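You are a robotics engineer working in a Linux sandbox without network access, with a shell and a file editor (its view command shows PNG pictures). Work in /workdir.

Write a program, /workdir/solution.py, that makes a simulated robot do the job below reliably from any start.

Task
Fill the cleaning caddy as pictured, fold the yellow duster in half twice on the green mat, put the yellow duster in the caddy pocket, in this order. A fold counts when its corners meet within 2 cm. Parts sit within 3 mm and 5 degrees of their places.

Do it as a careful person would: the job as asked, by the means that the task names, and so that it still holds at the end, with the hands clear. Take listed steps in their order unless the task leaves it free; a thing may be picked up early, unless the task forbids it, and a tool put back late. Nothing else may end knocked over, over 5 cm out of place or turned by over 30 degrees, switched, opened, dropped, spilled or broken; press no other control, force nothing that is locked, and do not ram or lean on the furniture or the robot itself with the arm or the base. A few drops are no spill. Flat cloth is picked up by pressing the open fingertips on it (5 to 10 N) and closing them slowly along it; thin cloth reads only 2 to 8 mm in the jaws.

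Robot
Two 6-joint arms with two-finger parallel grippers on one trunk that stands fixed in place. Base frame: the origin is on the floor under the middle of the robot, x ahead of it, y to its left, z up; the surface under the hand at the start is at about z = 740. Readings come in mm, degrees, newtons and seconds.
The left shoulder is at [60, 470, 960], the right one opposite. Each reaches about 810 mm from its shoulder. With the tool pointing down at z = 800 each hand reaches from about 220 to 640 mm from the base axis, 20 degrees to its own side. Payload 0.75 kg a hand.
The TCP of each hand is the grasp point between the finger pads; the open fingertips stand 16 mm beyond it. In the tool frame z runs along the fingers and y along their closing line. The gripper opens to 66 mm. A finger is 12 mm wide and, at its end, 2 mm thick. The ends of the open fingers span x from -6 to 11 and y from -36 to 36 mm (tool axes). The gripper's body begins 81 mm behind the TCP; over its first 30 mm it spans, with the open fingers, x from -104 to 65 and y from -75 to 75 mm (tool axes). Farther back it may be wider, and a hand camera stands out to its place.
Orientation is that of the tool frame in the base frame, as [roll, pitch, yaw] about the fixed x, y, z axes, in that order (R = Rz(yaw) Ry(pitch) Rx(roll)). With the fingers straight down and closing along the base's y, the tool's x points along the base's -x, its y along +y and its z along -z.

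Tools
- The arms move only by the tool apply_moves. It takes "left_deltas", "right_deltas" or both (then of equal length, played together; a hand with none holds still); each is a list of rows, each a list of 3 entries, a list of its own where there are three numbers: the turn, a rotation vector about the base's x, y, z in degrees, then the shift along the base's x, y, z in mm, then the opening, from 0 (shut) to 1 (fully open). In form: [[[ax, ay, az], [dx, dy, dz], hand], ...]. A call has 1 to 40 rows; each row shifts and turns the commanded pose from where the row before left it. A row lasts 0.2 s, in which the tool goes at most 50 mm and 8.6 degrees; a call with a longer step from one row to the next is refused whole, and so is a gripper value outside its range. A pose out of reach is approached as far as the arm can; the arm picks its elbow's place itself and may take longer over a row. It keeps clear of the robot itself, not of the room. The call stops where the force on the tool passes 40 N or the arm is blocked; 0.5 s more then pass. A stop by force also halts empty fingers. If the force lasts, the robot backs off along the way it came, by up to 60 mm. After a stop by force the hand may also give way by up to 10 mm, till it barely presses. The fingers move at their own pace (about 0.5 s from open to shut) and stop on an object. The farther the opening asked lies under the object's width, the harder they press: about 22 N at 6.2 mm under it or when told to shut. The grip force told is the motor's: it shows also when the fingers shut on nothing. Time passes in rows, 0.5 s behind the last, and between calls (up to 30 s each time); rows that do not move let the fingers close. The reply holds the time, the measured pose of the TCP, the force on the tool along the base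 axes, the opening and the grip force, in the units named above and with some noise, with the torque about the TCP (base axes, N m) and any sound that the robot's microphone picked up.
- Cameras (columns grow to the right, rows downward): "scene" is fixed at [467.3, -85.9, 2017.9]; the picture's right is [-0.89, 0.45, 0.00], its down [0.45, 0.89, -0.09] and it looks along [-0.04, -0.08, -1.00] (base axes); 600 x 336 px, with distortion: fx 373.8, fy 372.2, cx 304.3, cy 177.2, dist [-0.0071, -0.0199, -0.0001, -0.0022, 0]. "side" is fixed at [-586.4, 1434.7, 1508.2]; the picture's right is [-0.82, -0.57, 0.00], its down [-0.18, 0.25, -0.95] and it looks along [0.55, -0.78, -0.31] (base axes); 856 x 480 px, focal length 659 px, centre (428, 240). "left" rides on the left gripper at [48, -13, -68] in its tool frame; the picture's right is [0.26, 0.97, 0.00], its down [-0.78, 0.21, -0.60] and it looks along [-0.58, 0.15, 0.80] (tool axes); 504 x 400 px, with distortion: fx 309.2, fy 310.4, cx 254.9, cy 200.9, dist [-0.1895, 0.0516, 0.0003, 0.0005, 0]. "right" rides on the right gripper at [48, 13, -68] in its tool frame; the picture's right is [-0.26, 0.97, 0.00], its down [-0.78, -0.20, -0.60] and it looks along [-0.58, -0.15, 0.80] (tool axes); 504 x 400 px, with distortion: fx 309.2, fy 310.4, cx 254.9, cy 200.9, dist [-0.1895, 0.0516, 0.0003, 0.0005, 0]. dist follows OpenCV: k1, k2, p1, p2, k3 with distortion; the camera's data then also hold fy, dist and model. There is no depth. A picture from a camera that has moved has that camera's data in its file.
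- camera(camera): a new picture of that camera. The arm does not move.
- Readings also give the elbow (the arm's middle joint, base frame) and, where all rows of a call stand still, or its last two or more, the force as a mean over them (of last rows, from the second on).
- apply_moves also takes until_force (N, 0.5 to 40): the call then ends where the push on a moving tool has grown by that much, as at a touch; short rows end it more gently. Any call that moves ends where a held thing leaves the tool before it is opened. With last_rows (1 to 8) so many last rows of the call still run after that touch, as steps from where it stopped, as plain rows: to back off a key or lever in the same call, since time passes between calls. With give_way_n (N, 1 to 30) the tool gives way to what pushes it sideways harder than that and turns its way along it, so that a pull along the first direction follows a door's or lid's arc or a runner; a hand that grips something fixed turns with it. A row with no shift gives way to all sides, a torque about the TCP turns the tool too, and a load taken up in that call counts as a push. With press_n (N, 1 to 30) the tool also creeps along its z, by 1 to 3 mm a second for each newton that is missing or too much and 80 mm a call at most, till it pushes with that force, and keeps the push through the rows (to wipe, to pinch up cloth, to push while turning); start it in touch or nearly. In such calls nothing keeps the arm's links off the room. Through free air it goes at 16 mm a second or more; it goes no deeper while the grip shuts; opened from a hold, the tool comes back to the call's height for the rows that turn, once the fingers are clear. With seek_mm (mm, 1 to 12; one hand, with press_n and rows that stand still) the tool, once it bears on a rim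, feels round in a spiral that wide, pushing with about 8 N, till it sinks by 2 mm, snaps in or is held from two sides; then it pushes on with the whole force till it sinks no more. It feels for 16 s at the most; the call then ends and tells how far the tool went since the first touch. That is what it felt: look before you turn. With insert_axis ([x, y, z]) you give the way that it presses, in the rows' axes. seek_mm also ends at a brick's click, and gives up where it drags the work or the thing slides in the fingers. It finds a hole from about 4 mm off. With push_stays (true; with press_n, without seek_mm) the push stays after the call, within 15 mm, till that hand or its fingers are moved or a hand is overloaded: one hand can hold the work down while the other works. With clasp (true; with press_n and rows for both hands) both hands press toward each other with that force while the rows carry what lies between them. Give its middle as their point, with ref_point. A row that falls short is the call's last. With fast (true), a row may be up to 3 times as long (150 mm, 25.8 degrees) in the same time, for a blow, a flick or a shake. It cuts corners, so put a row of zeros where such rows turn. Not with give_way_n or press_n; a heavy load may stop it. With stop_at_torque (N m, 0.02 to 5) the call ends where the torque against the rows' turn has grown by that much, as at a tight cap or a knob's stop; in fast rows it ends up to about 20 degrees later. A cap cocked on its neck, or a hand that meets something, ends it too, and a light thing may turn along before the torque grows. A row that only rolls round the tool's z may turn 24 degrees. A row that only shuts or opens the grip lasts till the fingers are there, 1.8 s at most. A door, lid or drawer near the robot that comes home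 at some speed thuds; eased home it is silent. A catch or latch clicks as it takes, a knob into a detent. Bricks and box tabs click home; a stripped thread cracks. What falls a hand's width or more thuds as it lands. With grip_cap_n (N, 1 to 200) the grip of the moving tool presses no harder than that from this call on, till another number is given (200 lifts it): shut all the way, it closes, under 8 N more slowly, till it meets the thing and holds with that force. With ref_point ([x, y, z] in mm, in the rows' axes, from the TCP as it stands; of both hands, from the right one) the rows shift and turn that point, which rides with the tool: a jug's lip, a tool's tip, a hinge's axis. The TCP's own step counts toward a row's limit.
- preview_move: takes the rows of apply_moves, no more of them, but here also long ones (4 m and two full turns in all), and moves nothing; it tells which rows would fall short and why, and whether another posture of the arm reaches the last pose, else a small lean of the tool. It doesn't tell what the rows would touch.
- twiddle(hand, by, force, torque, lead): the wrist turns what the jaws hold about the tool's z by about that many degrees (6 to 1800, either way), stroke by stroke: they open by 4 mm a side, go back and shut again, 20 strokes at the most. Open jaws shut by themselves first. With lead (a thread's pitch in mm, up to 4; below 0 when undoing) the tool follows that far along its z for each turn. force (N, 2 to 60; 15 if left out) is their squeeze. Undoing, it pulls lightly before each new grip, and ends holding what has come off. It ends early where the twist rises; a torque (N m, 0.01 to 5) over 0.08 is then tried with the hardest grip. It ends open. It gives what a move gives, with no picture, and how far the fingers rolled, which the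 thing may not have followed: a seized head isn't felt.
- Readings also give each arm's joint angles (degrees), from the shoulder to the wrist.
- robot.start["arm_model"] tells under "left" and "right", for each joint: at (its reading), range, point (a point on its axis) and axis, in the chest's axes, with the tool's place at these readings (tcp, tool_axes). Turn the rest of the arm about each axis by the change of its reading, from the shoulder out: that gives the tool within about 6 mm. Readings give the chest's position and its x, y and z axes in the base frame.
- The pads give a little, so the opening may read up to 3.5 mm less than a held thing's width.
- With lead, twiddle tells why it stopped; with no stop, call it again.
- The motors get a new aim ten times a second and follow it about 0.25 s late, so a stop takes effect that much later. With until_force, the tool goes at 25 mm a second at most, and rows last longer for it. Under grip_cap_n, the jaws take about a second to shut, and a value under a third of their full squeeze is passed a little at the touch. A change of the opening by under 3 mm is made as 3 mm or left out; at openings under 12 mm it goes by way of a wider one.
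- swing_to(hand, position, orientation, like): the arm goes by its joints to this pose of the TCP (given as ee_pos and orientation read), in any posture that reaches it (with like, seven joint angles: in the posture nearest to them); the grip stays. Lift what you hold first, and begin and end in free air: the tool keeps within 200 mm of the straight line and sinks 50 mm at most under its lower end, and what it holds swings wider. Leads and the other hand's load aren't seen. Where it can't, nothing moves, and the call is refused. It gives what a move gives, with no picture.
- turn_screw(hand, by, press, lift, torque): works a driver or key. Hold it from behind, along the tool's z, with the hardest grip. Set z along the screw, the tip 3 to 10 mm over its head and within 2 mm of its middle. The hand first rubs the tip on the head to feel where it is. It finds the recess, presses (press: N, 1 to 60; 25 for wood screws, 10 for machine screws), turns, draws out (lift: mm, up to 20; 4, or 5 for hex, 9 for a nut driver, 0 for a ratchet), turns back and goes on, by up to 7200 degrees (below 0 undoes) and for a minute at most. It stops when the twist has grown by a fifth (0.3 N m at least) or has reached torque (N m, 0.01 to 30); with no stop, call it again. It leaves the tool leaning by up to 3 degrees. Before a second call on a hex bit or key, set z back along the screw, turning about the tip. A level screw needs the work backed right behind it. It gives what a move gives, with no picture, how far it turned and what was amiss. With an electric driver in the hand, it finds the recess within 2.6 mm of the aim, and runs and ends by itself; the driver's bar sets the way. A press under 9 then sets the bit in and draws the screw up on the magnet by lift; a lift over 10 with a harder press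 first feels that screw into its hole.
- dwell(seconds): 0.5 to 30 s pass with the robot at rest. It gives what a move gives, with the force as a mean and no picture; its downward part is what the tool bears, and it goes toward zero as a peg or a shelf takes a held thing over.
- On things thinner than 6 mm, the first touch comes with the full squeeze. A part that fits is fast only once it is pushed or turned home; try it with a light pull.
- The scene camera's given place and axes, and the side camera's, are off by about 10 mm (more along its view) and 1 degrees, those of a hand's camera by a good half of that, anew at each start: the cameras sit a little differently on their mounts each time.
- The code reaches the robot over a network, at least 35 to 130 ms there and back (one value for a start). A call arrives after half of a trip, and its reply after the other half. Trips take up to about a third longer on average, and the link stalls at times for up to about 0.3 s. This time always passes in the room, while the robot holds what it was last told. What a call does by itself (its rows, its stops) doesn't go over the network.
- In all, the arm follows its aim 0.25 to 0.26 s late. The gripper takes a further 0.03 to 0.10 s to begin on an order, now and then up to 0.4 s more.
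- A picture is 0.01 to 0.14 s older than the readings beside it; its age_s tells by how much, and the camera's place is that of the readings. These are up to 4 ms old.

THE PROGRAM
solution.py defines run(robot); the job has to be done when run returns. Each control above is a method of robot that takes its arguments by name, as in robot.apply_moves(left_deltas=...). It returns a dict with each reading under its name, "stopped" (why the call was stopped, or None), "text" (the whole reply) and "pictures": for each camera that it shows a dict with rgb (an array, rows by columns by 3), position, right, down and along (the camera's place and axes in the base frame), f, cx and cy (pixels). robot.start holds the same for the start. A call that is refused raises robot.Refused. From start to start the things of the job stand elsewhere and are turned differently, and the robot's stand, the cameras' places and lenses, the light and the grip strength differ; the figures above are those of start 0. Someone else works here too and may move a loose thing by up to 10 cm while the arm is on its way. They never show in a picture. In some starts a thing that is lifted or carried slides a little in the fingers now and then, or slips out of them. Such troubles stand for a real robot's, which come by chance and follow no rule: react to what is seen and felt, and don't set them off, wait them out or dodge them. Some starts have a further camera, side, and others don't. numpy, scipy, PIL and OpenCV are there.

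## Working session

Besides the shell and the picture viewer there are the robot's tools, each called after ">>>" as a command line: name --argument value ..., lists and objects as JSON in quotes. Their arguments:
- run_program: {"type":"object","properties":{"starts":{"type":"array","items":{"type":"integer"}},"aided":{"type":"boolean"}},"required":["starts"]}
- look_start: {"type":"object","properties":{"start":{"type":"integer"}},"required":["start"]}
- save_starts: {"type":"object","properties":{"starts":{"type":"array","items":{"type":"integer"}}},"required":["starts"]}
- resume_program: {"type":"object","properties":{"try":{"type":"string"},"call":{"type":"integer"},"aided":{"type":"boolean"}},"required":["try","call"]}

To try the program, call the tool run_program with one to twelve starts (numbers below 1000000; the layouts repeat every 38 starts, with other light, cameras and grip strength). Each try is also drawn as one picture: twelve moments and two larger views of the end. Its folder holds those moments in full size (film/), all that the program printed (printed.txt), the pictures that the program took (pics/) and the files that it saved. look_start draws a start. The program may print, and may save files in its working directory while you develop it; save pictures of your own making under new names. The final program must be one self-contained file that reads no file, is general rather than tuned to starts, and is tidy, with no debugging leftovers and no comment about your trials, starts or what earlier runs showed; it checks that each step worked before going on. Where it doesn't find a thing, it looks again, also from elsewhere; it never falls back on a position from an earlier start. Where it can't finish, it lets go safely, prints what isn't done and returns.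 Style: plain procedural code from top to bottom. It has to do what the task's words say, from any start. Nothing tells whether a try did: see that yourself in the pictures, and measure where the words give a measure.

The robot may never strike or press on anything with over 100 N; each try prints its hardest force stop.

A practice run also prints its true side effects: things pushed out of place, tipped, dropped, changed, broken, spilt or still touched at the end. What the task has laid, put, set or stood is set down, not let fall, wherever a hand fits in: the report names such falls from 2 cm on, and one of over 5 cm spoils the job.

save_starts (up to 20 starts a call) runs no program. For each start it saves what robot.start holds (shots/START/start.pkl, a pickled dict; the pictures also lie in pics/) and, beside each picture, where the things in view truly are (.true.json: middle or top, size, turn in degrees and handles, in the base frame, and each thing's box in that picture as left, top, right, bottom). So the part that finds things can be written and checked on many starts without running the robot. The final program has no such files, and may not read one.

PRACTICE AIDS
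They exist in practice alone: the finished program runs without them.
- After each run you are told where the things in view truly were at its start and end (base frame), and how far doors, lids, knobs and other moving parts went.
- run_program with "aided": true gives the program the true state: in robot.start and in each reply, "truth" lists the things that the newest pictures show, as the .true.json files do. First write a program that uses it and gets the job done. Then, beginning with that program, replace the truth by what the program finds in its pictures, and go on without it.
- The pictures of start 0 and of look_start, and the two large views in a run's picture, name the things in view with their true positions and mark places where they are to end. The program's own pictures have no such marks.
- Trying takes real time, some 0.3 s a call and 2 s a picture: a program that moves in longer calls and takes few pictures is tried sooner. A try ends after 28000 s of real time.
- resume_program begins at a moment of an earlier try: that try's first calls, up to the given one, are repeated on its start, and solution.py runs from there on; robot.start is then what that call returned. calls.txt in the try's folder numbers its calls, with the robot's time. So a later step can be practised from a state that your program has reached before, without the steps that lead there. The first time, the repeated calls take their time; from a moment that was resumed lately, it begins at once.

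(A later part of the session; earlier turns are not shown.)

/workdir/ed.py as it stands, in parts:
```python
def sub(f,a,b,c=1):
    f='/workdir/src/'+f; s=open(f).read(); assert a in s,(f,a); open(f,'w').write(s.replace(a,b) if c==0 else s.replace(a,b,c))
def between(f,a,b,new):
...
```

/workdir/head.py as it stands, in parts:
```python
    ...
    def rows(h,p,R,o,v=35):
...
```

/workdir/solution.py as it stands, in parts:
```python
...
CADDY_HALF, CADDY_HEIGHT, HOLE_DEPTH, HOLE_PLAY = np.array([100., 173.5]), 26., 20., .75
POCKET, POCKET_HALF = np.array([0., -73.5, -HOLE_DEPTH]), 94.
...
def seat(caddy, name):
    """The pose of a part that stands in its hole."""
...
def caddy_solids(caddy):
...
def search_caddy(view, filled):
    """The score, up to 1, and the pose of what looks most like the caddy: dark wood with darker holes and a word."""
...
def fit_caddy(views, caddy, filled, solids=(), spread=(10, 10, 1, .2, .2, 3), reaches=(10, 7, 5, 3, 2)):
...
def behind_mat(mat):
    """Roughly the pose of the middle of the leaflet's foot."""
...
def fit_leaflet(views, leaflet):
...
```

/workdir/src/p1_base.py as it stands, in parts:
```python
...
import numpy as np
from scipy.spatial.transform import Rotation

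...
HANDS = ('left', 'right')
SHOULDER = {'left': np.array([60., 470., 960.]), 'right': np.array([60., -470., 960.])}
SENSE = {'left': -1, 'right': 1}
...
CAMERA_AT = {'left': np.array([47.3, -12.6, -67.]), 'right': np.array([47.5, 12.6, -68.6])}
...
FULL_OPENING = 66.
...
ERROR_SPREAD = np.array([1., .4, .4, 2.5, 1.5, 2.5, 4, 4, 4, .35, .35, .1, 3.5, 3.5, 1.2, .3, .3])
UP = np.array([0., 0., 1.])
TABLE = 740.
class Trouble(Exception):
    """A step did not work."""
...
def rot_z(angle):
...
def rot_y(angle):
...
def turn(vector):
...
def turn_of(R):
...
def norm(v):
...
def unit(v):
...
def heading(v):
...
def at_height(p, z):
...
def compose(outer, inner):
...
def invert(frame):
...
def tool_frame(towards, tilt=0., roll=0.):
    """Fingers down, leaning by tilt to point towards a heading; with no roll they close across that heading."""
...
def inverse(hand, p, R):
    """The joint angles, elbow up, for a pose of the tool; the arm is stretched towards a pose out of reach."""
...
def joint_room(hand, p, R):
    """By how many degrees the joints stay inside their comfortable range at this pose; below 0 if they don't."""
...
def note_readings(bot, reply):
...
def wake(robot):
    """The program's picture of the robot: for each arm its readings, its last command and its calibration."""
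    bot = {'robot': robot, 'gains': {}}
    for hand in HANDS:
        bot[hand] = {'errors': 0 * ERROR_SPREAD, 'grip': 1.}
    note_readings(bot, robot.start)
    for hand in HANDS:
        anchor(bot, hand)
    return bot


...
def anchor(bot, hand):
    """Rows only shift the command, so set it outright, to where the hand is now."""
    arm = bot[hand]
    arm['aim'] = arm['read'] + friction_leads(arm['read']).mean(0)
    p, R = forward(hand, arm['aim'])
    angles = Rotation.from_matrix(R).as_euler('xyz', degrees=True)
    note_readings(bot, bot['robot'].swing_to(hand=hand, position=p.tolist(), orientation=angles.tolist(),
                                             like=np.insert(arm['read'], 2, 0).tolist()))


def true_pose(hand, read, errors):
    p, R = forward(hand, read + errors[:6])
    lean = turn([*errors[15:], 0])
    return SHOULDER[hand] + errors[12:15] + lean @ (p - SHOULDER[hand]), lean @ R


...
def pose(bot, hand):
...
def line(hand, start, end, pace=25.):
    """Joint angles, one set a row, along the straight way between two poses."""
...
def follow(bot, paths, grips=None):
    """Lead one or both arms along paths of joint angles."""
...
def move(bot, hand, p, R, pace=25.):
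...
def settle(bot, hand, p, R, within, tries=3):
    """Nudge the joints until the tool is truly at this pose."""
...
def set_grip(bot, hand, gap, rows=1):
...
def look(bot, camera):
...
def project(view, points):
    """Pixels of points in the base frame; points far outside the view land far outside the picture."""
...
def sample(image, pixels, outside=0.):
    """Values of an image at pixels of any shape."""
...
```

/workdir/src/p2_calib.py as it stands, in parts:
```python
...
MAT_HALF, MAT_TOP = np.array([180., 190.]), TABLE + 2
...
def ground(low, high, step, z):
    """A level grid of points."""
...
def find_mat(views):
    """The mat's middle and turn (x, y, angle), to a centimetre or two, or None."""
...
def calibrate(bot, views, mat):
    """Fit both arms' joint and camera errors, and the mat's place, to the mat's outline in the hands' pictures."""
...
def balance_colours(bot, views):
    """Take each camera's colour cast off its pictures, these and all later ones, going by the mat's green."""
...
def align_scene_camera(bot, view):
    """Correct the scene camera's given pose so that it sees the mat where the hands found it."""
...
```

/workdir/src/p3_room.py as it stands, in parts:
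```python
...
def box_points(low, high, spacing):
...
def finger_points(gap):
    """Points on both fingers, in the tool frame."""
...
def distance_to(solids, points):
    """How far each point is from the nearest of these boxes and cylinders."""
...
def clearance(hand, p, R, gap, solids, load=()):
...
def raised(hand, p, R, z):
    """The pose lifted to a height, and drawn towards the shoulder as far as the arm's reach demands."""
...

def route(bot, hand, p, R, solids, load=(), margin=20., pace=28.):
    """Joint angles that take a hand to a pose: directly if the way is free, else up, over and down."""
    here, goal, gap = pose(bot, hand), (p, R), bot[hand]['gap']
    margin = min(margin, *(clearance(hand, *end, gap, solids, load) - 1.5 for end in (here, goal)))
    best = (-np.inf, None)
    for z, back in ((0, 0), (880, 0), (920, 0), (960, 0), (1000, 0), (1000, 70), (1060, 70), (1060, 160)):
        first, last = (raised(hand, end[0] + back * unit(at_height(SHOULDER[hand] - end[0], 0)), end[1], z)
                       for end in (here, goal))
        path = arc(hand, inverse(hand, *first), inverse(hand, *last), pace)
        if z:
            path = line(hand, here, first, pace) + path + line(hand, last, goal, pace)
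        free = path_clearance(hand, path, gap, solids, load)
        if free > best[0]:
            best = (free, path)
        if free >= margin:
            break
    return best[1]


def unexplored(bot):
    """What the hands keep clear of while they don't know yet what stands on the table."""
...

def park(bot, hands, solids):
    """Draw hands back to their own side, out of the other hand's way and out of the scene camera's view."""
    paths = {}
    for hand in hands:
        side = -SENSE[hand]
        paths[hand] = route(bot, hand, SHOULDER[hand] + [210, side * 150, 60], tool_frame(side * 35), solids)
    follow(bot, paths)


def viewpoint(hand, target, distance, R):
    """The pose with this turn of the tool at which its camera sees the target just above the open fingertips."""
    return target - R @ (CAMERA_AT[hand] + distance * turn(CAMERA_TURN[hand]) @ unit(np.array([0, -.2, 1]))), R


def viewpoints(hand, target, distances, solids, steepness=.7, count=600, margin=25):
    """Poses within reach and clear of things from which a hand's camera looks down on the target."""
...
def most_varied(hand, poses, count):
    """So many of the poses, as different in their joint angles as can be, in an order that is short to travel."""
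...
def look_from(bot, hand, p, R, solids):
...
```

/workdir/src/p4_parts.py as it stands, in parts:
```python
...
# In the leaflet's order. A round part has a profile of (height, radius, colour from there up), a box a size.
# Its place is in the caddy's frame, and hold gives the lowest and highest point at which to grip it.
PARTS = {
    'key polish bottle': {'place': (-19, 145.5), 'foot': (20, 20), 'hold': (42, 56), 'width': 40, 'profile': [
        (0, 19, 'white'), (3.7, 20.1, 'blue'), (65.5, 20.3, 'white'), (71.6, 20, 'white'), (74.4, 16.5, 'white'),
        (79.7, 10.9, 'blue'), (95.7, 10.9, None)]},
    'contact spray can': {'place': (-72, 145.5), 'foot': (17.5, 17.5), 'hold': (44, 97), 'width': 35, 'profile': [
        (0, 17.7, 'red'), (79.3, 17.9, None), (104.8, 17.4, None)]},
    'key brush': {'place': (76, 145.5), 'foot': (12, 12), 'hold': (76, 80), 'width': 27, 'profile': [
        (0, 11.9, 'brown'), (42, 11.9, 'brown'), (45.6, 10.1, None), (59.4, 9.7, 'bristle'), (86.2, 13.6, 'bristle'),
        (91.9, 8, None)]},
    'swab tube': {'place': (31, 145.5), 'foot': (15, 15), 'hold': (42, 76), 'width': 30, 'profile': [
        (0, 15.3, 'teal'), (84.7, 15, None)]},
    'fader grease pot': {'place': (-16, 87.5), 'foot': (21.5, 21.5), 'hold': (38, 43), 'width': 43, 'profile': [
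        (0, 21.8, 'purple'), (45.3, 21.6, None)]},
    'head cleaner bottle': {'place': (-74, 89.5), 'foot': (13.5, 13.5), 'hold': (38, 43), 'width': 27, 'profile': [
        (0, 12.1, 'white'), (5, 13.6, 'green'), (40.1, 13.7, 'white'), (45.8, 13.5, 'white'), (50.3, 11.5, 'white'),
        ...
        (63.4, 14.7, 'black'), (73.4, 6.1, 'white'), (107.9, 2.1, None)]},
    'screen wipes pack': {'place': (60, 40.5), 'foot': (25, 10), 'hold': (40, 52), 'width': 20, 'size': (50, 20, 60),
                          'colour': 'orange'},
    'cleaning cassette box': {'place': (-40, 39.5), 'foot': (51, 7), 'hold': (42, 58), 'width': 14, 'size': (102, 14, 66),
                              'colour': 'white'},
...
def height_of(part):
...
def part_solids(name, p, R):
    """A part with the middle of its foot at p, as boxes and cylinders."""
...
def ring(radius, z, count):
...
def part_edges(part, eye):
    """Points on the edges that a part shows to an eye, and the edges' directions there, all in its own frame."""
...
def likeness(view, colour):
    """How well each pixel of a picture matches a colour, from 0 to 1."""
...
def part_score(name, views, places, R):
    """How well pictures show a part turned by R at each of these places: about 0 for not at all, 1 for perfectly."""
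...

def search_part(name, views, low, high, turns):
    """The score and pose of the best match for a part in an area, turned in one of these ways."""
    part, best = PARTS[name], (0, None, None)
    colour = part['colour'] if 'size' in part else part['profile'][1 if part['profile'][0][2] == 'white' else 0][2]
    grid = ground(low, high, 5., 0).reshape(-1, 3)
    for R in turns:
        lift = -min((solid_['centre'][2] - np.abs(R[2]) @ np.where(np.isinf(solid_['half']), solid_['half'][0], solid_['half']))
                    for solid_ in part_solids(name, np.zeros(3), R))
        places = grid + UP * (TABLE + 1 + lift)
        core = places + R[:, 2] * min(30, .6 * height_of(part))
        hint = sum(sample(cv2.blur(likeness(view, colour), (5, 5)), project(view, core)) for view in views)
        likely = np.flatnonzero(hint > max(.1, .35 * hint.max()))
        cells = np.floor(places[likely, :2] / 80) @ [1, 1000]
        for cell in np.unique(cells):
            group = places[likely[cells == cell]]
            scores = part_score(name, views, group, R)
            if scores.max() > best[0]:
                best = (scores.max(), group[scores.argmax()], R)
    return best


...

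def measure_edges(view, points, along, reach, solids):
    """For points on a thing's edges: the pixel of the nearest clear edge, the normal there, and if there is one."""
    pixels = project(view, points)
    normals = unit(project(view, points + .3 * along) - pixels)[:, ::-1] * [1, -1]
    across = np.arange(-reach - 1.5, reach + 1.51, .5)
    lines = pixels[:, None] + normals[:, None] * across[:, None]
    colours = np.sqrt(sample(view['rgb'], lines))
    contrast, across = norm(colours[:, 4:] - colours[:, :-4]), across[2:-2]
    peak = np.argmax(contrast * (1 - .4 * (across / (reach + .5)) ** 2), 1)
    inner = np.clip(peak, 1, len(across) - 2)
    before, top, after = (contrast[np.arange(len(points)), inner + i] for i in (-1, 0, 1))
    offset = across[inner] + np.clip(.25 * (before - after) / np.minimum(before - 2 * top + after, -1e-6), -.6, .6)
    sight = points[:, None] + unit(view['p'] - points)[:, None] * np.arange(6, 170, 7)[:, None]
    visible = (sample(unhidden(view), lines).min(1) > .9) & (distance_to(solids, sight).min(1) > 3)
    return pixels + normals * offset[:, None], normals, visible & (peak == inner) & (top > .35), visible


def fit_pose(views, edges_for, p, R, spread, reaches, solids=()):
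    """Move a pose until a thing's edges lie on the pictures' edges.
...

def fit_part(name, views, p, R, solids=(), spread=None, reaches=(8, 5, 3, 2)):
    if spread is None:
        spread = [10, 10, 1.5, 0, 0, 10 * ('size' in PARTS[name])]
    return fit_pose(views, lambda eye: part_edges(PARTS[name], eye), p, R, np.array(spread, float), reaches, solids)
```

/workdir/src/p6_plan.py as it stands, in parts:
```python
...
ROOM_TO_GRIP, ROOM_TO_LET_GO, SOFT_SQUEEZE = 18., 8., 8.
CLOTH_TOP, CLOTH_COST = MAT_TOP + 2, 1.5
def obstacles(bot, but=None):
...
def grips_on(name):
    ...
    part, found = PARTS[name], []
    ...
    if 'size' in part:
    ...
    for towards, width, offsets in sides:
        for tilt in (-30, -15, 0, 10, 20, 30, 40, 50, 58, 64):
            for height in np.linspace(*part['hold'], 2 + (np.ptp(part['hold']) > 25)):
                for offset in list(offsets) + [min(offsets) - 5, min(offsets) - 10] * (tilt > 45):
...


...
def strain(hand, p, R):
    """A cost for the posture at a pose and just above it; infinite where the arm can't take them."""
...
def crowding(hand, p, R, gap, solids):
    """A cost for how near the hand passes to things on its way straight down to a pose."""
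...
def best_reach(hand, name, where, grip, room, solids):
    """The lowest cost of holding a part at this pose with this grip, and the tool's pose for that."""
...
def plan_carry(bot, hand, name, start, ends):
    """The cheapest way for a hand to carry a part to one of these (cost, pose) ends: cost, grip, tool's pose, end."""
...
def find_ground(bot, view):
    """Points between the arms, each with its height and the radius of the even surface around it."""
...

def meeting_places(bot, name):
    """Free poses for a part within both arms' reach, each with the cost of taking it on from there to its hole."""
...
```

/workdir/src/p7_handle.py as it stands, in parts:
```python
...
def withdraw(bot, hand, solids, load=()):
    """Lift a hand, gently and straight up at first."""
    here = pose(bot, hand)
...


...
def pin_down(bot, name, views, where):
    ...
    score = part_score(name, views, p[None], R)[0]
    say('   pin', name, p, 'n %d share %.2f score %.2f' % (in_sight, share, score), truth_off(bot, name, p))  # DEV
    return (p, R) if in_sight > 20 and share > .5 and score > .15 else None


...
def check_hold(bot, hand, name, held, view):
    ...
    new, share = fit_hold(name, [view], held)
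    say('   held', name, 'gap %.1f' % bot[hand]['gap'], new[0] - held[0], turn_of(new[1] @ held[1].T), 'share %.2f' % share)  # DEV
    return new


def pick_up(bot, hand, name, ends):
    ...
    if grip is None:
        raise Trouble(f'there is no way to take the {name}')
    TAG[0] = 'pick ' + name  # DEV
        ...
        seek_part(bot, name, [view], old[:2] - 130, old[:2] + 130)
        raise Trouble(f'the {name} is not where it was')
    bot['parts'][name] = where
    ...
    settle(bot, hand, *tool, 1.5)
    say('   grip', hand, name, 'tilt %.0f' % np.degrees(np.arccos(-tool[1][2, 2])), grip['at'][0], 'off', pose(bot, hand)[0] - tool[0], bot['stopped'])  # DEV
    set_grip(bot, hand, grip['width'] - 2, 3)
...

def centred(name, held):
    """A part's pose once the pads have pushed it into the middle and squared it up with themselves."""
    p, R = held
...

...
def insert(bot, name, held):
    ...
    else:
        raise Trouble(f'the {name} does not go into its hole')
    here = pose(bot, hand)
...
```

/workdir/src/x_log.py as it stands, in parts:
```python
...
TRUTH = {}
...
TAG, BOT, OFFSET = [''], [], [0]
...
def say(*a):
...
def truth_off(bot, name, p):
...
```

```bash
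cd /workdir
cat > /tmp/ed4.py <<'E'
import sys; sys.path.insert(0,'/workdir')
from ed import *
# base
sub('p1_base.py',"{'errors': 0 * ERROR_SPREAD, 'grip': 1.}","{'errors': 0 * ERROR_SPREAD, 'grip': 1., 'holds': None, 'load': ()}")
between('p1_base.py',"    note_readings(bot, bot['robot'].swing_to","def true_pose",'''    try:
        note_readings(bot, bot['robot'].swing_to(hand=hand, position=p.tolist(), orientation=angles.tolist(),
                                                 like=np.insert(arm['read'], 2, 0).tolist()))
    except bot['robot'].Refused:
        arm['aim'] = arm['read']


''')
# room
sub('p3_room.py',"def route(bot, hand, p, R, solids, load=(), margin=20., pace=28.):","def route(bot, hand, p, R, solids, margin=20., pace=28.):")
sub('p3_room.py',"    here, goal, gap = pose(bot, hand), (p, R), bot[hand]['gap']\n","    here, goal, gap, load = pose(bot, hand), (p, R), bot[hand]['gap'], bot[hand]['load']\n")
# parts
for a,b in (("'hold': (42, 56)","'hold': (30, 56)"),("'hold': (38, 43), 'width': 43","'hold': (22, 38, 42), 'width': 43"),("'hold': (38, 43), 'width': 27","'hold': (24, 38, 42), 'width': 27"),
            ("'hold': (30, 56)","'hold': (42, 54)"),("'hold': (44, 97)","'hold': (44, 70, 97)"),("'hold': (76, 80)","'hold': (74, 80)"),("'hold': (42, 76)","'hold': (42, 59, 76)"),
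            ("'hold': (40, 52)","'hold': (28, 40, 52)"),("'hold': (42, 58)","'hold': (30, 42, 58)"),("hold gives the lowest and highest point at which","hold gives the heights at which")):
    sub('p4_parts.py',a,b)
between('p4_parts.py',"def search_part","def measure_edges",'''def part_points(name):
    """Points all over a part, in its own frame."""
    part = PARTS[name]
    if 'size' in part:
        return box_points([-.5, -.5, 0], [.5, .5, 1], .25) * part['size']
    heights, radii, _ = zip(*part['profile'])
    return np.concatenate([ring(np.interp(z, heights, radii), z, 12)[0] for z in np.linspace(0, heights[-1], 8)])


def lift_of(name, R):
    """How high the middle of a part's foot is when the part, turned by R, rests on the ground."""
    return -np.min(part_points(name) @ R[2])


def standing_turns(name):
    return [rot_z(angle) for angle in (range(0, 180, 10) if 'size' in PARTS[name] else [0])]


def lying_turns(name):
    sides = (0, 90) if 'size' in PARTS[name] else [0]
    return [rot_z(angle) @ rot_y(90) @ rot_z(side) for side in sides for angle in range(0, 360, 15)]


def search_part(name, views, grid, turns):
    """The score and pose of the best match for a part whose middle is over one of these points on the ground."""
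    part, best = PARTS[name], (0, None, None)
    colour = part.get('colour') or next(c for _, _, c in part['profile'] if c != 'white')
    for R in turns:
        places = grid + UP * lift_of(name, R) - R[:, 2] * [1, 1, 0] * height_of(part) / 2
        core = places + R[:, 2] * min(30, .6 * height_of(part))
        hint = sum(sample(cv2.blur(likeness(view, colour), (5, 5)), project(view, core)) for view in views)
        likely = np.flatnonzero(hint > max(.1, .35 * hint.max()))
        cells = np.floor(places[likely, :2] / 80) @ [1, 1000]
        for cell in np.unique(cells):
            group = places[likely[cells == cell]]
            scores = part_score(name, views, group, R)
            if scores.max() > best[0]:
                best = (scores.max(), group[scores.argmax()], R)
    return best


''')
between('p4_parts.py',"def fit_part(",None,'''def fit_part(name, views, p, R, solids, spread, reaches=(12, 8, 5, 3, 2)):
    return fit_pose(views, lambda eye: part_edges(PARTS[name], eye), p, R, np.array(spread, float), reaches, solids)
''')
# plan
sub('p6_plan.py',"58, 64):","58, 64, 90):")
sub('p6_plan.py',"np.linspace(*part['hold'], 2 + (np.ptp(part['hold']) > 25))","part['hold']")
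between('p6_plan.py',"def meeting_places",None,'''def meeting_places(bot, name, lying):
    """Free poses for a part within both arms' reach, each with the cost of taking it on from there to its hole."""
    part, (points, radius) = PARTS[name], bot['ground']
    size = height_of(part) / 2 if lying else max(part['foot'])
    free = distance_to(obstacles(bot, name)[1:], points + 20 * UP) - size
    far = np.max([norm((points - SHOULDER[hand])[:, :2]) for hand in HANDS], 0)
    rank = np.where((radius > size + 7) & (free > 35), np.maximum(far, 570) - np.minimum(free, 90), np.inf)
    rank += CLOTH_COST * 50 * (points[:, 2] > MAT_TOP)
    ends = []
    while len(ends) < 8 and np.isfinite(rank.min()):
        p = points[rank.argmin()]
        rank[norm(points - p) < 45] = np.inf
        for angle in (0, 45, 90, 135) if 'size' in part or lying else [0]:
            R = rot_z(angle + 150) @ rot_y(90) @ rot_z(90) if lying else rot_z(angle)
            where = (p + UP * lift_of(name, R) - R[:, 2] * [1, 1, 0] * height_of(part) / 2, R)
            cost = plan_carry(bot, 'right', name, where, [(0, seat(bot['caddy'], name))])[0]
            ends.append((min(cost, 30) + CLOTH_COST * (p[2] > MAT_TOP), where))
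    return sorted(ends, key=lambda end: end[0])
''')
E
python /tmp/ed4.py
cat > src/p7_find.py <<'E'


# ---------------------------------------------------------------- looking for things

def middle_of(name, where):
    return where[0] + where[1][:, 2] * height_of(PARTS[name]) / 2


def is_standing(where):
    return where[1][2, 2] > .7


def other_parts(bot, name):
    return [s for other, where in bot['parts'].items() if other != name for s in part_solids(other, *where)]


def travel(bot, hand, goal, solids, gap=None, rest=0):
    """Take a hand to a pose by a free way, set its opening on the way, and let it rest for some rows."""
    path = route(bot, hand, *goal, solids)
    follow(bot, {hand: path + path[-1:] * rest}, None if gap is None else {hand: [min(gap / FULL_OPENING, 1)]})


def make_way(bot, hand, solids):
    """Park the other hand, unless it is parked."""
    other = HANDS[hand == 'left']
    if norm(pose(bot, other)[0] - parking_pose(other)[0]) > 50:
        park(bot, [other], solids)


def inspect(bot, hand, target, R, distance, solids, blockers=()):
    """A picture of a target, with the tool turned about like R, from a pose that is safe and has it in sight."""
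    options = sorted((abs(lean) / 15 + abs(swing) / 25 + 6 * (farther - 1), lean, swing, farther)
                     for lean in range(-48, 49, 12) for swing in range(-60, 61, 20) for farther in (1, 1.2, 1.45, 1.8))
    best = (-np.inf, None)
    for _, lean, swing, farther in options:
        p, turned = viewpoint(hand, target, distance * farther, rot_z(swing) @ R @ rot_y(lean))
        eye = p + turned @ CAMERA_AT[hand]
        if joint_room(hand, p, turned) > 3 and unit(eye - target)[2] > .55:
            sight = np.linspace(target - 15 * UP, eye, 20)[2:]
            free = clearance(hand, p, turned, FULL_OPENING, solids)
            merit = min(free, distance_to(blockers, sight).min() + 5) if free > 10 else -np.inf
            best = max(best, (merit, (p, turned)), key=lambda option: option[0])
            if merit > 20:
                break
    if best[1] is None:
        raise Trouble('there is no place to look from')
    make_way(bot, hand, solids)
    travel(bot, hand, best[1], solids, gap=FULL_OPENING, rest=2)
    return look(bot, hand)


def facing(hand, target, tilt=0., roll=0.):
    return tool_frame(heading(target - SHOULDER[hand]), tilt, roll)


def on_ground(bot, points):
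    """These points at the height of what lies under them: the table, the mat, the duster or the caddy."""
    known = bot['ground'][0]
    distance, nearest = cKDTree(known[:, :2]).query(points[:, :2])
    z = np.where(distance < 15, known[nearest, 2], TABLE)
    local = ((points - bot['caddy'][0]) @ bot['caddy'][1])[:, :2]
    z[np.all(np.abs(local) < CADDY_HALF, 1)] = TABLE + CADDY_HEIGHT
    z[np.all(np.abs(local - POCKET[:2]) < POCKET_HALF, 1)] = TABLE + CADDY_HEIGHT + POCKET[2]
    return np.c_[points[:, :2], z]


def pin_down(bot, name, views, where):
    """How well pictures bear out a part at rest near a rough pose, from 0 to 1, and its exact pose."""
    p, R = where
    p = at_height(p, on_ground(bot, middle_of(name, where)[None])[0, 2] + lift_of(name, R))
    spread = [8, 8, .5, .7, .7, 10 * ('size' in PARTS[name])] if is_standing(where) else [8, 8, 1.5, 2, 2, 10]
    p, R, in_sight, share = fit_part(name, views, p, R, other_parts(bot, name), spread)
    score = part_score(name, views, p[None], R)[0]
    say('   pin', name, p, 'n %d share %.2f score %.2f' % (in_sight, share, score), truth_off(bot, name, middle_of(name, (p, R))))  # DEV
    return share * (in_sight > 20 and score > .15), (p, R)


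def seek_part(bot, name, views, low, high, turns):
    """Search pictures for a part in an area, and note its pose if it is there."""
    score, p, R = search_part(name, views, on_ground(bot, ground(low, high, 5., 0).reshape(-1, 3)), turns)
    share, where = pin_down(bot, name, views, (p, R)) if score > .15 else (0, None)
    if share > .55:
        bot['parts'][name] = where
    return share > .55


def survey(bot):
    """Look over the left part of the table, from more and more places, until all parts are found."""
    solids, views = unexplored(bot), []
    low, high = bot['mat'][:2] + [-260, -200], bot['mat'][:2] + [400, 660]
    for spots in (((-110, 400), (-110, 230), (30, 270), (190, 300), (170, 420), (20, 420)),
                  ((240, 280), (50, 150), (-100, 60), (50, 530))):
        for spot in spots:
            target = at_height(bot['mat'][:2] + spot, TABLE + 40)
            views.append(inspect(bot, 'left', target, facing('left', target), 330, solids))
        for name in PARTS:
            if name not in bot['parts']:
                seek_part(bot, name, views, low, high, standing_turns(name))
        if len(bot['parts']) == len(PARTS):
            return


def find_again(bot, name):
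    """Look for a part, standing or lying, all over the table, beginning where it was last."""
    last = bot['last seen'].get(name, bot['mat'] + [0, 300, 0])
    spots = ground((330, -720), (700, 560), 140., TABLE + 20).reshape(-1, 3)
    spots = [at_height(last, TABLE + 20)] + sorted(spots, key=lambda spot: norm((spot - last)[:2]))
    solids = obstacles(bot) + unexplored(bot)
    for spot in spots:
        hand = HANDS[int(spot[1] < -40)]
        try:
            views = [inspect(bot, hand, spot, facing(hand, spot, 0, roll), 300, solids) for roll in (-40, 40)]
        except Trouble:
            continue
        for turns in (standing_turns(name) + lying_turns(name), standing_turns(name)):
            if seek_part(bot, name, views, spot[:2] - 150, spot[:2] + 150, turns):
                return
    raise Trouble(f'the {name} cannot be found')


def note_caddy(bot, caddy):
    bot['caddy'] = caddy
    bot['parts'].update({name: seat(caddy, name) for name in bot['filled']})


def find_caddy(bot):
    """Find the caddy in the scene camera's picture, and with an empty right hand take a closer look."""
    park(bot, HANDS, unexplored(bot))
    scene = look(bot, 'scene')
    score, caddy = search_caddy(scene, bot['filled'])
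    if score < .3:
        raise Trouble('the caddy cannot be found')
    caddy = fit_caddy([scene], caddy, bot['filled'], reaches=(3, 2))[:2]
    say('caddy score %.2f' % score, caddy[0], truth_off(bot, 'cleaning caddy', caddy[0]))  # DEV
    if not bot['right']['holds']:
        target = caddy[0] + caddy[1] @ [0, 95, 0]
        views = [inspect(bot, 'right', target, facing('right', target, 10, roll), 250, unexplored(bot)) for roll in (-50, 50)]
        blockers = [s for name in bot['filled'] for s in part_solids(name, *seat(caddy, name))]
        *caddy, in_sight, share = fit_caddy(views, caddy, bot['filled'], blockers)
        say('caddy', caddy[0], in_sight, share, truth_off(bot, 'cleaning caddy', caddy[0]))  # DEV
    note_caddy(bot, tuple(caddy))


def check_caddy(bot, view):
    """Update the caddy's pose from the right hand's picture; false if that shows the caddy to be elsewhere."""
    name, best = bot['right']['holds'], (0, None)
    blockers = other_parts(bot, name) + (part_solids(name, *compose(pose(bot, 'right'), bot['right']['held'])) if name else [])
    for reaches in ((6, 4, 3, 2), (16, 11, 7, 4, 3, 2)):
        p, R, in_sight, share = fit_caddy([view], bot['caddy'], bot['filled'], blockers, (3, 3, .7, .1, .1, .7), reaches)
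        say('   caddy', p - bot['caddy'][0], 'n %d share %.2f' % (in_sight, share))  # DEV
        if in_sight < 25:
            return True
        best = max(best, (share, (p, R)), key=lambda fit: fit[0])
        if share > .8:
            break
    if best[0] > .55:
        note_caddy(bot, best[1])
    return best[0] > .55


def get_bearings(bot):
    """Calibrate the arms and the cameras, and find the mat, the leaflet, the caddy and the parts."""
    bot.update({'leaflet': behind_mat(np.array([400., 0, 0])), 'parts': {}, 'filled': [], 'last seen': {}})
    park(bot, HANDS, unexplored(bot))
    TAG[0] = 'scene'  # DEV
    scene = look(bot, 'scene')
    bot['mat'] = find_mat([scene])
    bot['leaflet'], views = behind_mat(bot['mat']), []
    TAG[0] = 'mat'  # DEV
    for hand in HANDS:
        target = at_height(bot['mat'], MAT_TOP) + [-30, -SENSE[hand] * 50, 0]
        for p, R in most_varied(hand, viewpoints(hand, target, (300, 460), unexplored(bot), .75), 10):
            views.append(look_from(bot, hand, p, R, unexplored(bot)))
        park(bot, [hand], unexplored(bot))
    balance_colours(bot, views + [scene])
    misfit = calibrate(bot, views, bot['mat'])
    align_scene_camera(bot, scene)
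    find_ground(bot, scene)
    bot['leaflet'] = fit_leaflet(views + [scene], fit_leaflet([scene], behind_mat(bot['mat'])))
    say('cal %.2f' % np.median(misfit), bot['mat'], 'leaflet', bot['leaflet'][0])  # DEV
    TAG[0] = 'caddy'  # DEV
    find_caddy(bot)
    TAG[0] = 'survey'  # DEV
    survey(bot)
E
git mv 2>/dev/null; mv src/p7_handle.py src/old_p7.txt
cat > src/p8_handle.py <<'E'


# ---------------------------------------------------------------- handling the parts

def above(bot, hand, tool, gap):
    """The nearest pose over this one at which the hand and its load are well clear of everything."""
    for rise in range(30, 200, 15):
        higher = raised(hand, *tool, tool[0][2] + rise)
        if clearance(hand, *higher, gap, obstacles(bot), bot[hand]['load']) > 22:
            break
    return higher


def withdraw(bot, hand):
    """Lift a hand, gently and straight up at first."""
    here = pose(bot, hand)
    first, last = raised(hand, *here, here[0][2] + 24), above(bot, hand, here, bot[hand]['gap'])
    follow(bot, {hand: line(hand, here, first, 6) + line(hand, first, last, 16) + [inverse(hand, *last)] * 2})


def note_hold(bot, hand, name, held):
    """Note a part's pose in the hand; its load includes room for the part to slide down."""
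    points = held[0] + part_points(name) @ held[1].T
    bot[hand].update(holds=name, held=held, load=np.concatenate([points, points - 12 * pose(bot, hand)[1][2]]))


def note_release(bot, hand):
    bot['last seen'][bot[hand]['holds']] = pose(bot, hand)[0]
    bot[hand].update(holds=None, load=())


def is_gripping(arm):
    return arm['gap'] > max(arm['width'] - 22, 4) and arm['squeeze'] > 2


def fit_hold(name, views, held, sunk=0.):
    """How well pictures bear out a part in the hand, from 0 to 1, and its pose there.

    It can slide between the pads and swing about them. A soft part is flattened, and so much of its foot is hidden.
    """
    part, centre, views = PARTS[name], invert(held)[0], [in_tool_frame(view) for view in views]
    flattening = (1 - (views[0]['gap'] + 2) / part['width']) * ('soft' in part)

    def edges_for(eye):
        points, along = part_edges(part, eye + centre)
        points[:, 1] *= 1 - flattening * (2 * norm(points[:, :2]) / part['width']) ** 3
        shown = points[:, 2] >= sunk - .1
        return points[shown] - centre, along[shown]

    best = (0, held)
    guesses = [(0, 0), (0, -5), (0, 5)] + [(slide, swing) for swing in (0, -10, 10, -20, 20, -32, 32)
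                                           for slide in (0, -6, 6, -13, -20)]
    for count, (slide, swing) in enumerate(guesses):
        R = rot_y(swing) @ held[1]
        p, R, _, share = fit_pose(views, edges_for, R[:, 2] * slide, R, np.array([3, 2, 3, 1, 4, 1]), (16, 11, 7, 4, 2))
        foot = p - R @ centre
        best = max(best, (share - min(.004 * norm(foot - held[0]), .08), (foot, R)), key=lambda fit: fit[0])
        if best[0] > (.85 if count < 2 else .7):
            break
    return best


def in_tool_frame(view):
    return {**view, 'p': view['mount'][0], 'R': view['mount'][1], 'open': np.ones(view['rgb'].shape[:2], np.float32)}


def check_hold(bot, hand, views, sunk=0.):
    """Update how the part sits in the hand: from all these pictures if they agree, else from the last."""
    arm = bot[hand]
    if not is_gripping(arm):
        raise Trouble(f'the {arm["holds"]} is not in the hand')
    share, held = fit_hold(arm['holds'], views[-1:], arm['held'], sunk)
    if len(views) > 1:
        joint = fit_hold(arm['holds'], views, arm['held'], sunk)
        share, held = joint if joint[0] > share - .08 else (share, held)
    say('   held', arm['holds'], 'gap %.1f' % arm['gap'], held[0] - arm['held'][0], turn_of(held[1] @ arm['held'][1].T), 'share %.2f' % share)  # DEV
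    if share > .45:
        note_hold(bot, hand, arm['holds'], held)


def centred(name, held):
    """A part's pose once the pads have pushed it into the middle and squared it up with themselves."""
    p, R = held
    axis = unit(R[:, 2] * [1, 0, 1])
    across = np.array([0., 1., 0.])
    square = np.c_[np.cross(across, axis), across, axis]
    turns = [square @ rot_z(angle) for angle in (0, 90, 180, 270)]
    R_new = max(turns, key=lambda t: np.trace(t.T @ R)) if 'size' in PARTS[name] else square
    height = -p @ R[:, 2]
    return (p + R[:, 2] * height) * [1, 0, 1] - axis * height, R_new


def look_closely(bot, hand, name, R):
    """Bring a part's pose up to date from a near picture; it may have been moved a little, or be gone."""
    old = bot['parts'][name]
    middle = middle_of(name, old)
    view = inspect(bot, hand, middle, R, 175, obstacles(bot), other_parts(bot, name))
    share, bot['parts'][name] = pin_down(bot, name, [view], old)
    if share < .7 and not seek_part(bot, name, [view], middle[:2] - 130, middle[:2] + 130,
                                    standing_turns(name) if is_standing(old) else lying_turns(name)) and share < .5:
        bot['last seen'][name] = middle
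        del bot['parts'][name]
    if name not in bot['parts'] or norm(middle_of(name, bot['parts'][name]) - middle) > 25:
        raise Trouble(f'the {name} is not where it was')


def pick_up(bot, hand, name, grip, tool):
    """Take a part with this grip, from about this pose of the tool."""
    TAG[0] = 'pick ' + name  # DEV
    look_closely(bot, hand, name, tool[1])
    tool = best_reach(hand, name, bot['parts'][name], grip, ROOM_TO_GRIP, obstacles(bot, name))[1]
    if tool is None:
        raise Trouble(f'the {name} has to be taken in another way')
    gap = min(grip['width'] + ROOM_TO_GRIP, FULL_OPENING)
    travel(bot, hand, above(bot, hand, tool, gap), obstacles(bot), gap=gap)
    near = raised(hand, *tool, tool[0][2] + 24)
    follow(bot, {hand: line(hand, pose(bot, hand), near, 16) + line(hand, near, tool, 6)})
    say('   first', pose(bot, hand)[0] - tool[0])  # DEV
    settle(bot, hand, *tool, 3)
    say('   grip', hand, name, 'tilt %.0f' % np.degrees(np.arccos(-tool[1][2, 2])), grip['at'][0], 'off', pose(bot, hand)[0] - tool[0])  # DEV
    set_grip(bot, hand, grip['width'] - 2, 3)
    set_grip(bot, hand, grip['width'] - SOFT_SQUEEZE if 'soft' in PARTS[name] else 0, 2)
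    bot[hand]['width'] = grip['width']
    note_hold(bot, hand, name, centred(name, compose(invert(pose(bot, hand)), bot['parts'].pop(name))))
    if not is_gripping(bot[hand]):
        raise Trouble(f'the fingers missed the {name}')
    withdraw(bot, hand)


def tool_for(bot, hand, where):
    """The tool's best pose for having the held part at a pose, or None."""
    grip = {'at': invert(bot[hand]['held']), 'width': bot[hand]['width']}
    return best_reach(hand, bot[hand]['holds'], (where[0] + 4 * UP, where[1]), grip, ROOM_TO_LET_GO, obstacles(bot))[1]


def aligned(bot, hand, where):
    """The tool's pose, turned as little as can be, for having the held part at a pose."""
    M = where[1].T @ pose(bot, hand)[1] @ bot[hand]['held'][1]
    angle = np.degrees(np.arctan2(M[1, 0] - M[0, 1], M[0, 0] + M[1, 1]))
    spin = rot_z(180 * np.round(angle / 180) if 'size' in PARTS[bot[hand]['holds']] else angle)
    return compose((where[0], where[1] @ spin), invert(bot[hand]['held']))


def carry_over(bot, hand, where):
    """Carry the held part to well above a pose, and see that it still sits fit to go there; gives the picture."""
    for _ in range(3):
        tool = tool_for(bot, hand, where)
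        if tool is None:
            break
        travel(bot, hand, above(bot, hand, tool, bot[hand]['gap']), obstacles(bot), rest=2)
        view = look(bot, hand)
        check_hold(bot, hand, [view])
        p, R = aligned(bot, hand, (where[0] + 4 * UP, where[1]))
        cost = strain(hand, p, R) + crowding(hand, p, R, bot[hand]['gap'] + ROOM_TO_LET_GO, obstacles(bot))
        if norm((p - tool[0])[:2]) < 12 and cost < np.inf:
            return view
    raise Trouble(f'the {bot[hand]["holds"]} cannot be put there as it is held')


def hover(bot, hand, where, height):
    """Lower the held part to some height over a pose, and take a picture there."""
    path = line(hand, pose(bot, hand), aligned(bot, hand, (where[0] + height * UP, where[1])), 10)
    follow(bot, {hand: path + path[-1:] * 2})
    return look(bot, hand)


def let_go(bot, hand, where, room):
    arm, name = bot[hand], bot[hand]['holds']
    note_release(bot, hand)
    bot['parts'][name] = where
    arm['grip'] = (arm['gap'] - 3) / FULL_OPENING
    set_grip(bot, hand, room + (arm['width'] if 'soft' in PARTS[name] else arm['gap'] + 1), 3)
    withdraw(bot, hand)


def set_down(bot, hand, where):
    TAG[0] = 'set ' + bot[hand]['holds']  # DEV
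    views = [carry_over(bot, hand, where), hover(bot, hand, where, 18)]
    check_hold(bot, hand, views)
    p, R = aligned(bot, hand, where)
    follow(bot, {hand: line(hand, pose(bot, hand), (p + 6 * UP, R), 5) + line(hand, (p + 6 * UP, R), (p - UP, R), 2)})
    say('   set', where[0], 'off', pose(bot, hand)[0] - p, bot[hand]['force'])  # DEV
    let_go(bot, hand, where, ROOM_TO_GRIP)


def way_in(bot, rim):
    """Poses of the right tool that ease its part into a hole, from an upright pose at the rim.

    It comes down leaning, with the low edge of its foot well inside the hole, slides on till that edge
    meets the wall, and straightens up.
    """
    arm, best = bot['right'], (-np.inf, None)
    part, solids = PARTS[arm['holds']], other_parts(bot, arm['holds'])
    points = arm['held'][0] + part_points(arm['holds']) @ arm['held'][1].T
    slope = np.degrees(np.arcsin(np.minimum(2.3 / np.array(part['foot']), .19)))
    for angle in range(45, 360, 90) if 'size' in part else range(0, 360, 30):
        side = rot_z(angle)[:2, 0] * (np.sqrt(2) if 'size' in part else 1)
        lean, way = rim[1][:, :2] @ (side * slope), rim[1][:, :2] @ side
        poses = [compose((rim[0] + way * ahead + UP * up, turn(np.cross(UP, lean) * share) @ rim[1]), invert(arm['held']))
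                 for share, ahead, up in ((1, -2, 8), (1, -2, 1), (1, 1, -3), (.4, .4, -6), (0, 0, -9))]
        free = min(clearance('right', *tool, arm['gap'], solids, points) for tool in poses[:3])
        merit = min(free, 10) + min(joint_room('right', *poses[0]), 6) + abs(unit(way) @ poses[-1][1][:, 0])
        best = max(best, (merit, poses), key=lambda option: option[0])
    return best[1]


def enter(bot, offset):
    """Try to get the right hand's part down into its hole, aiming off by an offset; tells whether it went in."""
    arm, home = bot['right'], seat(bot['caddy'], bot['right']['holds'])
    p, R = aligned(bot, 'right', home)
    over, *below = way_in(bot, compose((p + HOLE_DEPTH * UP + offset, R), arm['held']))
    move(bot, 'right', *over, 4)
    bias = (pose(bot, 'right')[0] - over[0]) * [.4, .4, 0]
    log = [pose(bot, 'right')[0] - over[0]]  # DEV
    for goal, turned in below:
        move(bot, 'right', goal - bias, turned, 1.5)
        log.append(np.r_[pose(bot, 'right')[0] - goal, arm['force'][2]])  # DEV
        if pose(bot, 'right')[0][2] - goal[2] + arm['force'][2] / 4 > 3.6:
            say('   STUCK', offset[:2], *log)  # DEV
            return False
    say('   IN', offset[:2], *log)  # DEV
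    fingertips = np.min(finger_points(arm['gap']) @ R[2])
    move(bot, 'right', at_height((p + offset + pose(bot, 'right')[0]) / 2, max(p[2] - 1, home[0][2] + HOLE_DEPTH + 1 - fingertips)), R, 3)
    say('   down', pose(bot, 'right')[0] - p, arm['force'])  # DEV
    check_hold(bot, 'right', [look(bot, 'right')], HOLE_DEPTH + 3)
    return is_seated(compose(pose(bot, 'right'), arm['held']), home, 7)


def is_seated(where, home, within):
    say('   seated?', where[0] - home[0], 'tilt %.1f' % np.degrees(np.arccos(min(1, where[1][:, 2] @ home[1][:, 2]))))  # DEV
    return norm(where[0] - home[0]) < within and where[1][:, 2] @ home[1][:, 2] > np.cos(np.radians(within))


def is_in_its_hole(bot, name):
    """Look at a part's hole, if need be from two more sides."""
    home, blockers = seat(bot['caddy'], name), other_parts(bot, name) + caddy_solids(bot['caddy'])
    target = middle_of(name, home) + 15 * UP
    for roll in (None, -50, 50):
        view = look(bot, 'right') if roll is None else inspect(
            bot, 'right', target, facing('right', target, 0, roll), 190, obstacles(bot), other_parts(bot, name))
        p, R, in_sight, share = fit_part(name, [view], *home, blockers, [2, 2, 2, 1, 1, 1], (10, 7, 4, 2))
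        say('   check', name, 'n %d share %.2f' % (in_sight, share))  # DEV
        if in_sight > 20 and share > .55 and is_seated((p, R), home, 6):
            return True
    return False


def insert(bot):
    """Put the right hand's part into its hole, with new pictures for each try."""
    name = bot['right']['holds']
    TAG[0] = 'insert ' + name  # DEV
    for attempt in range(8):
        views = [carry_over(bot, 'right', seat(bot['caddy'], name))]
        if not check_caddy(bot, views[0]) and attempt % 3 == 0 or attempt == 4:
            find_caddy(bot)
            continue
        views.append(hover(bot, 'right', seat(bot['caddy'], name), HOLE_DEPTH + 13))
        check_hold(bot, 'right', views)
        check_caddy(bot, views[1])
        if enter(bot, rot_z(137 * attempt)[:, 0] * 1.5 * (attempt > 1)):
            let_go(bot, 'right', seat(bot['caddy'], name), ROOM_TO_LET_GO)
            say('   END', name, truth_of(name))  # DEV
            if not is_in_its_hole(bot, name):
                del bot['parts'][name]
                raise Trouble(f'the {name} is not in its hole')
            bot['filled'].append(name)
            return
        withdraw(bot, 'right')
    raise Trouble(f'the {name} does not go into its hole')


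def advance(bot, name):
    """Take a part to its hole, or if the right hand can't do that well, to a place from which it can."""
    if name not in bot['parts']:
        find_again(bot, name)
    start = bot['parts'][name]
    cost, grip, tool, _ = plan_carry(bot, 'right', name, start, [(0, seat(bot['caddy'], name))])
    hand, end = 'right', None
    for lying in (False, True):
        if cost > (1e3 if lying else 5):
            ends = meeting_places(bot, name, lying)
            for carrier in HANDS:
                plan = plan_carry(bot, carrier, name, start, ends)
                if plan[0] + 1 < cost:
                    hand, (cost, grip, tool, end) = carrier, plan
    if grip is None:
        raise Trouble(f'there is no way to take the {name}')
    pick_up(bot, hand, name, grip, tool)
    if end is None:
        insert(bot)
    else:
        set_down(bot, hand, end)


def put_aside(bot, hand):
    """Set a part down on a free place: upright if its hold allows, else lying."""
    for lying in (False, True):
        for _, where in meeting_places(bot, bot[hand]['holds'], lying):
            if tool_for(bot, hand, where):
                make_way(bot, hand, obstacles(bot))
                return set_down(bot, hand, where)
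    raise Trouble(f'there is no place for the {bot[hand]["holds"]}')


def empty_hands(bot):
    """After a mishap: lift the hands clear, and set down what they still hold."""
    for hand in HANDS:
        if bot[hand]['holds'] and not is_gripping(bot[hand]):
            note_release(bot, hand)
        if not bot[hand]['holds']:
            set_grip(bot, hand, bot[hand]['gap'] + ROOM_TO_LET_GO)
        if clearance(hand, *pose(bot, hand), bot[hand]['gap'], obstacles(bot) + unexplored(bot), bot[hand]['load']) < 10:
            withdraw(bot, hand)
        if bot[hand]['holds']:
            put_aside(bot, hand)


def stow(bot, name):
    """Get a part into its hole, whatever mishaps there are on the way; tells whether that worked."""
    say('==', name)  # DEV
    mishap = False
    for _ in range(12):
        try:
            if mishap:
                empty_hands(bot)
            advance(bot, name)
            mishap = False
        except Trouble as trouble:
            print(f'{trouble}; trying again')
            say('TROUBLE', trouble)  # DEV
            mishap = True
        if name in bot['filled']:
            return True
    return False
E
python - <<'E'
import sys; sys.path.insert(0,'/workdir')
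from ed import *
sub('p1_base.py',"from scipy.spatial.transform","from scipy.spatial import cKDTree\nfrom scipy.spatial.transform")
between('p3_room.py',"def park(","def viewpoint(",'''def parking_pose(hand):
    """A pose at a hand's own side, out of the other hand's way and out of the scene camera's view."""
    return SHOULDER[hand] + [210, -SENSE[hand] * 150, 60], tool_frame(-SENSE[hand] * 35)


def park(bot, hands, solids):
    follow(bot, {hand: route(bot, hand, *parking_pose(hand), solids) for hand in hands})


''')
E
cat >> src/x_log.py <<'E'


def truth_of(name):
    t = TRUTH.get(name)
    return t and (t['centre'], t.get('tilt'), 'caddy', TRUTH['cleaning caddy']['centre'])
E
echo "def truth_of(*a): return ''" >> dev.py
cat > e2.py <<'E'
def experiment(bot):
    get_bearings(bot)
    for name in PARTS:
        if not stow(bot, name):
            print('FAILED', name); break
    park(bot, HANDS, obstacles(bot))
    look(bot, 'scene')
    print('calls', bot['robot'].n)
E
./build.sh e2.py; python -m pyflakes solution.py 2>/dev/null | head; cat src/p2_calib.py | sed -n 1,40p
```

```text
1666 solution.py


# ---------------------------------------------------------------- the mat, and calibrating the arms on it

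MAT_HALF, MAT_TOP = np.array([180., 190.]), TABLE + 2
MAT_COLOUR = np.array([.59, 1., .70])


def ratios(rgb):
    return (rgb[..., 0] + 1) / (rgb[..., 1] + 1), (rgb[..., 2] + 1) / (rgb[..., 1] + 1)


def is_mat(rgb):
    red, blue = ratios(rgb)
    return (red > .35) & (red < .8) & (blue > .5) & (blue < .9) & (rgb[..., 1] > 35)


def is_duster(rgb):
    red, blue = ratios(rgb)
    return (red > 1.05) & (red < 1.6) & (blue < .42) & (rgb[..., 0] > 60)


def is_wood(rgb):
    red, blue = ratios(rgb)
    return (red > 1.1) & (red < 1.5) & (blue > .45) & (blue < .82) & (rgb[..., 0] > 60)


def ground(low, high, step, z):
    """A level grid of points."""
    x, y = np.meshgrid(np.arange(low[0], high[0], step), np.arange(low[1], high[1], step), indexing='ij')
    return np.stack([x, y, np.full_like(x, z, dtype=float)], -1)


def find_mat(views):
    """The mat's middle and turn (x, y, angle), to a centimetre or two, or None."""
    grid = ground((100, -600), (900, 500), 5., MAT_TOP)
    votes = np.zeros(grid.shape[:2], np.float32)
    for view in views:
        rgb = sample(view['rgb'], project(view, grid))
        votes += 1. * (is_mat(rgb) | is_duster(rgb)) - is_wood(rgb)
```

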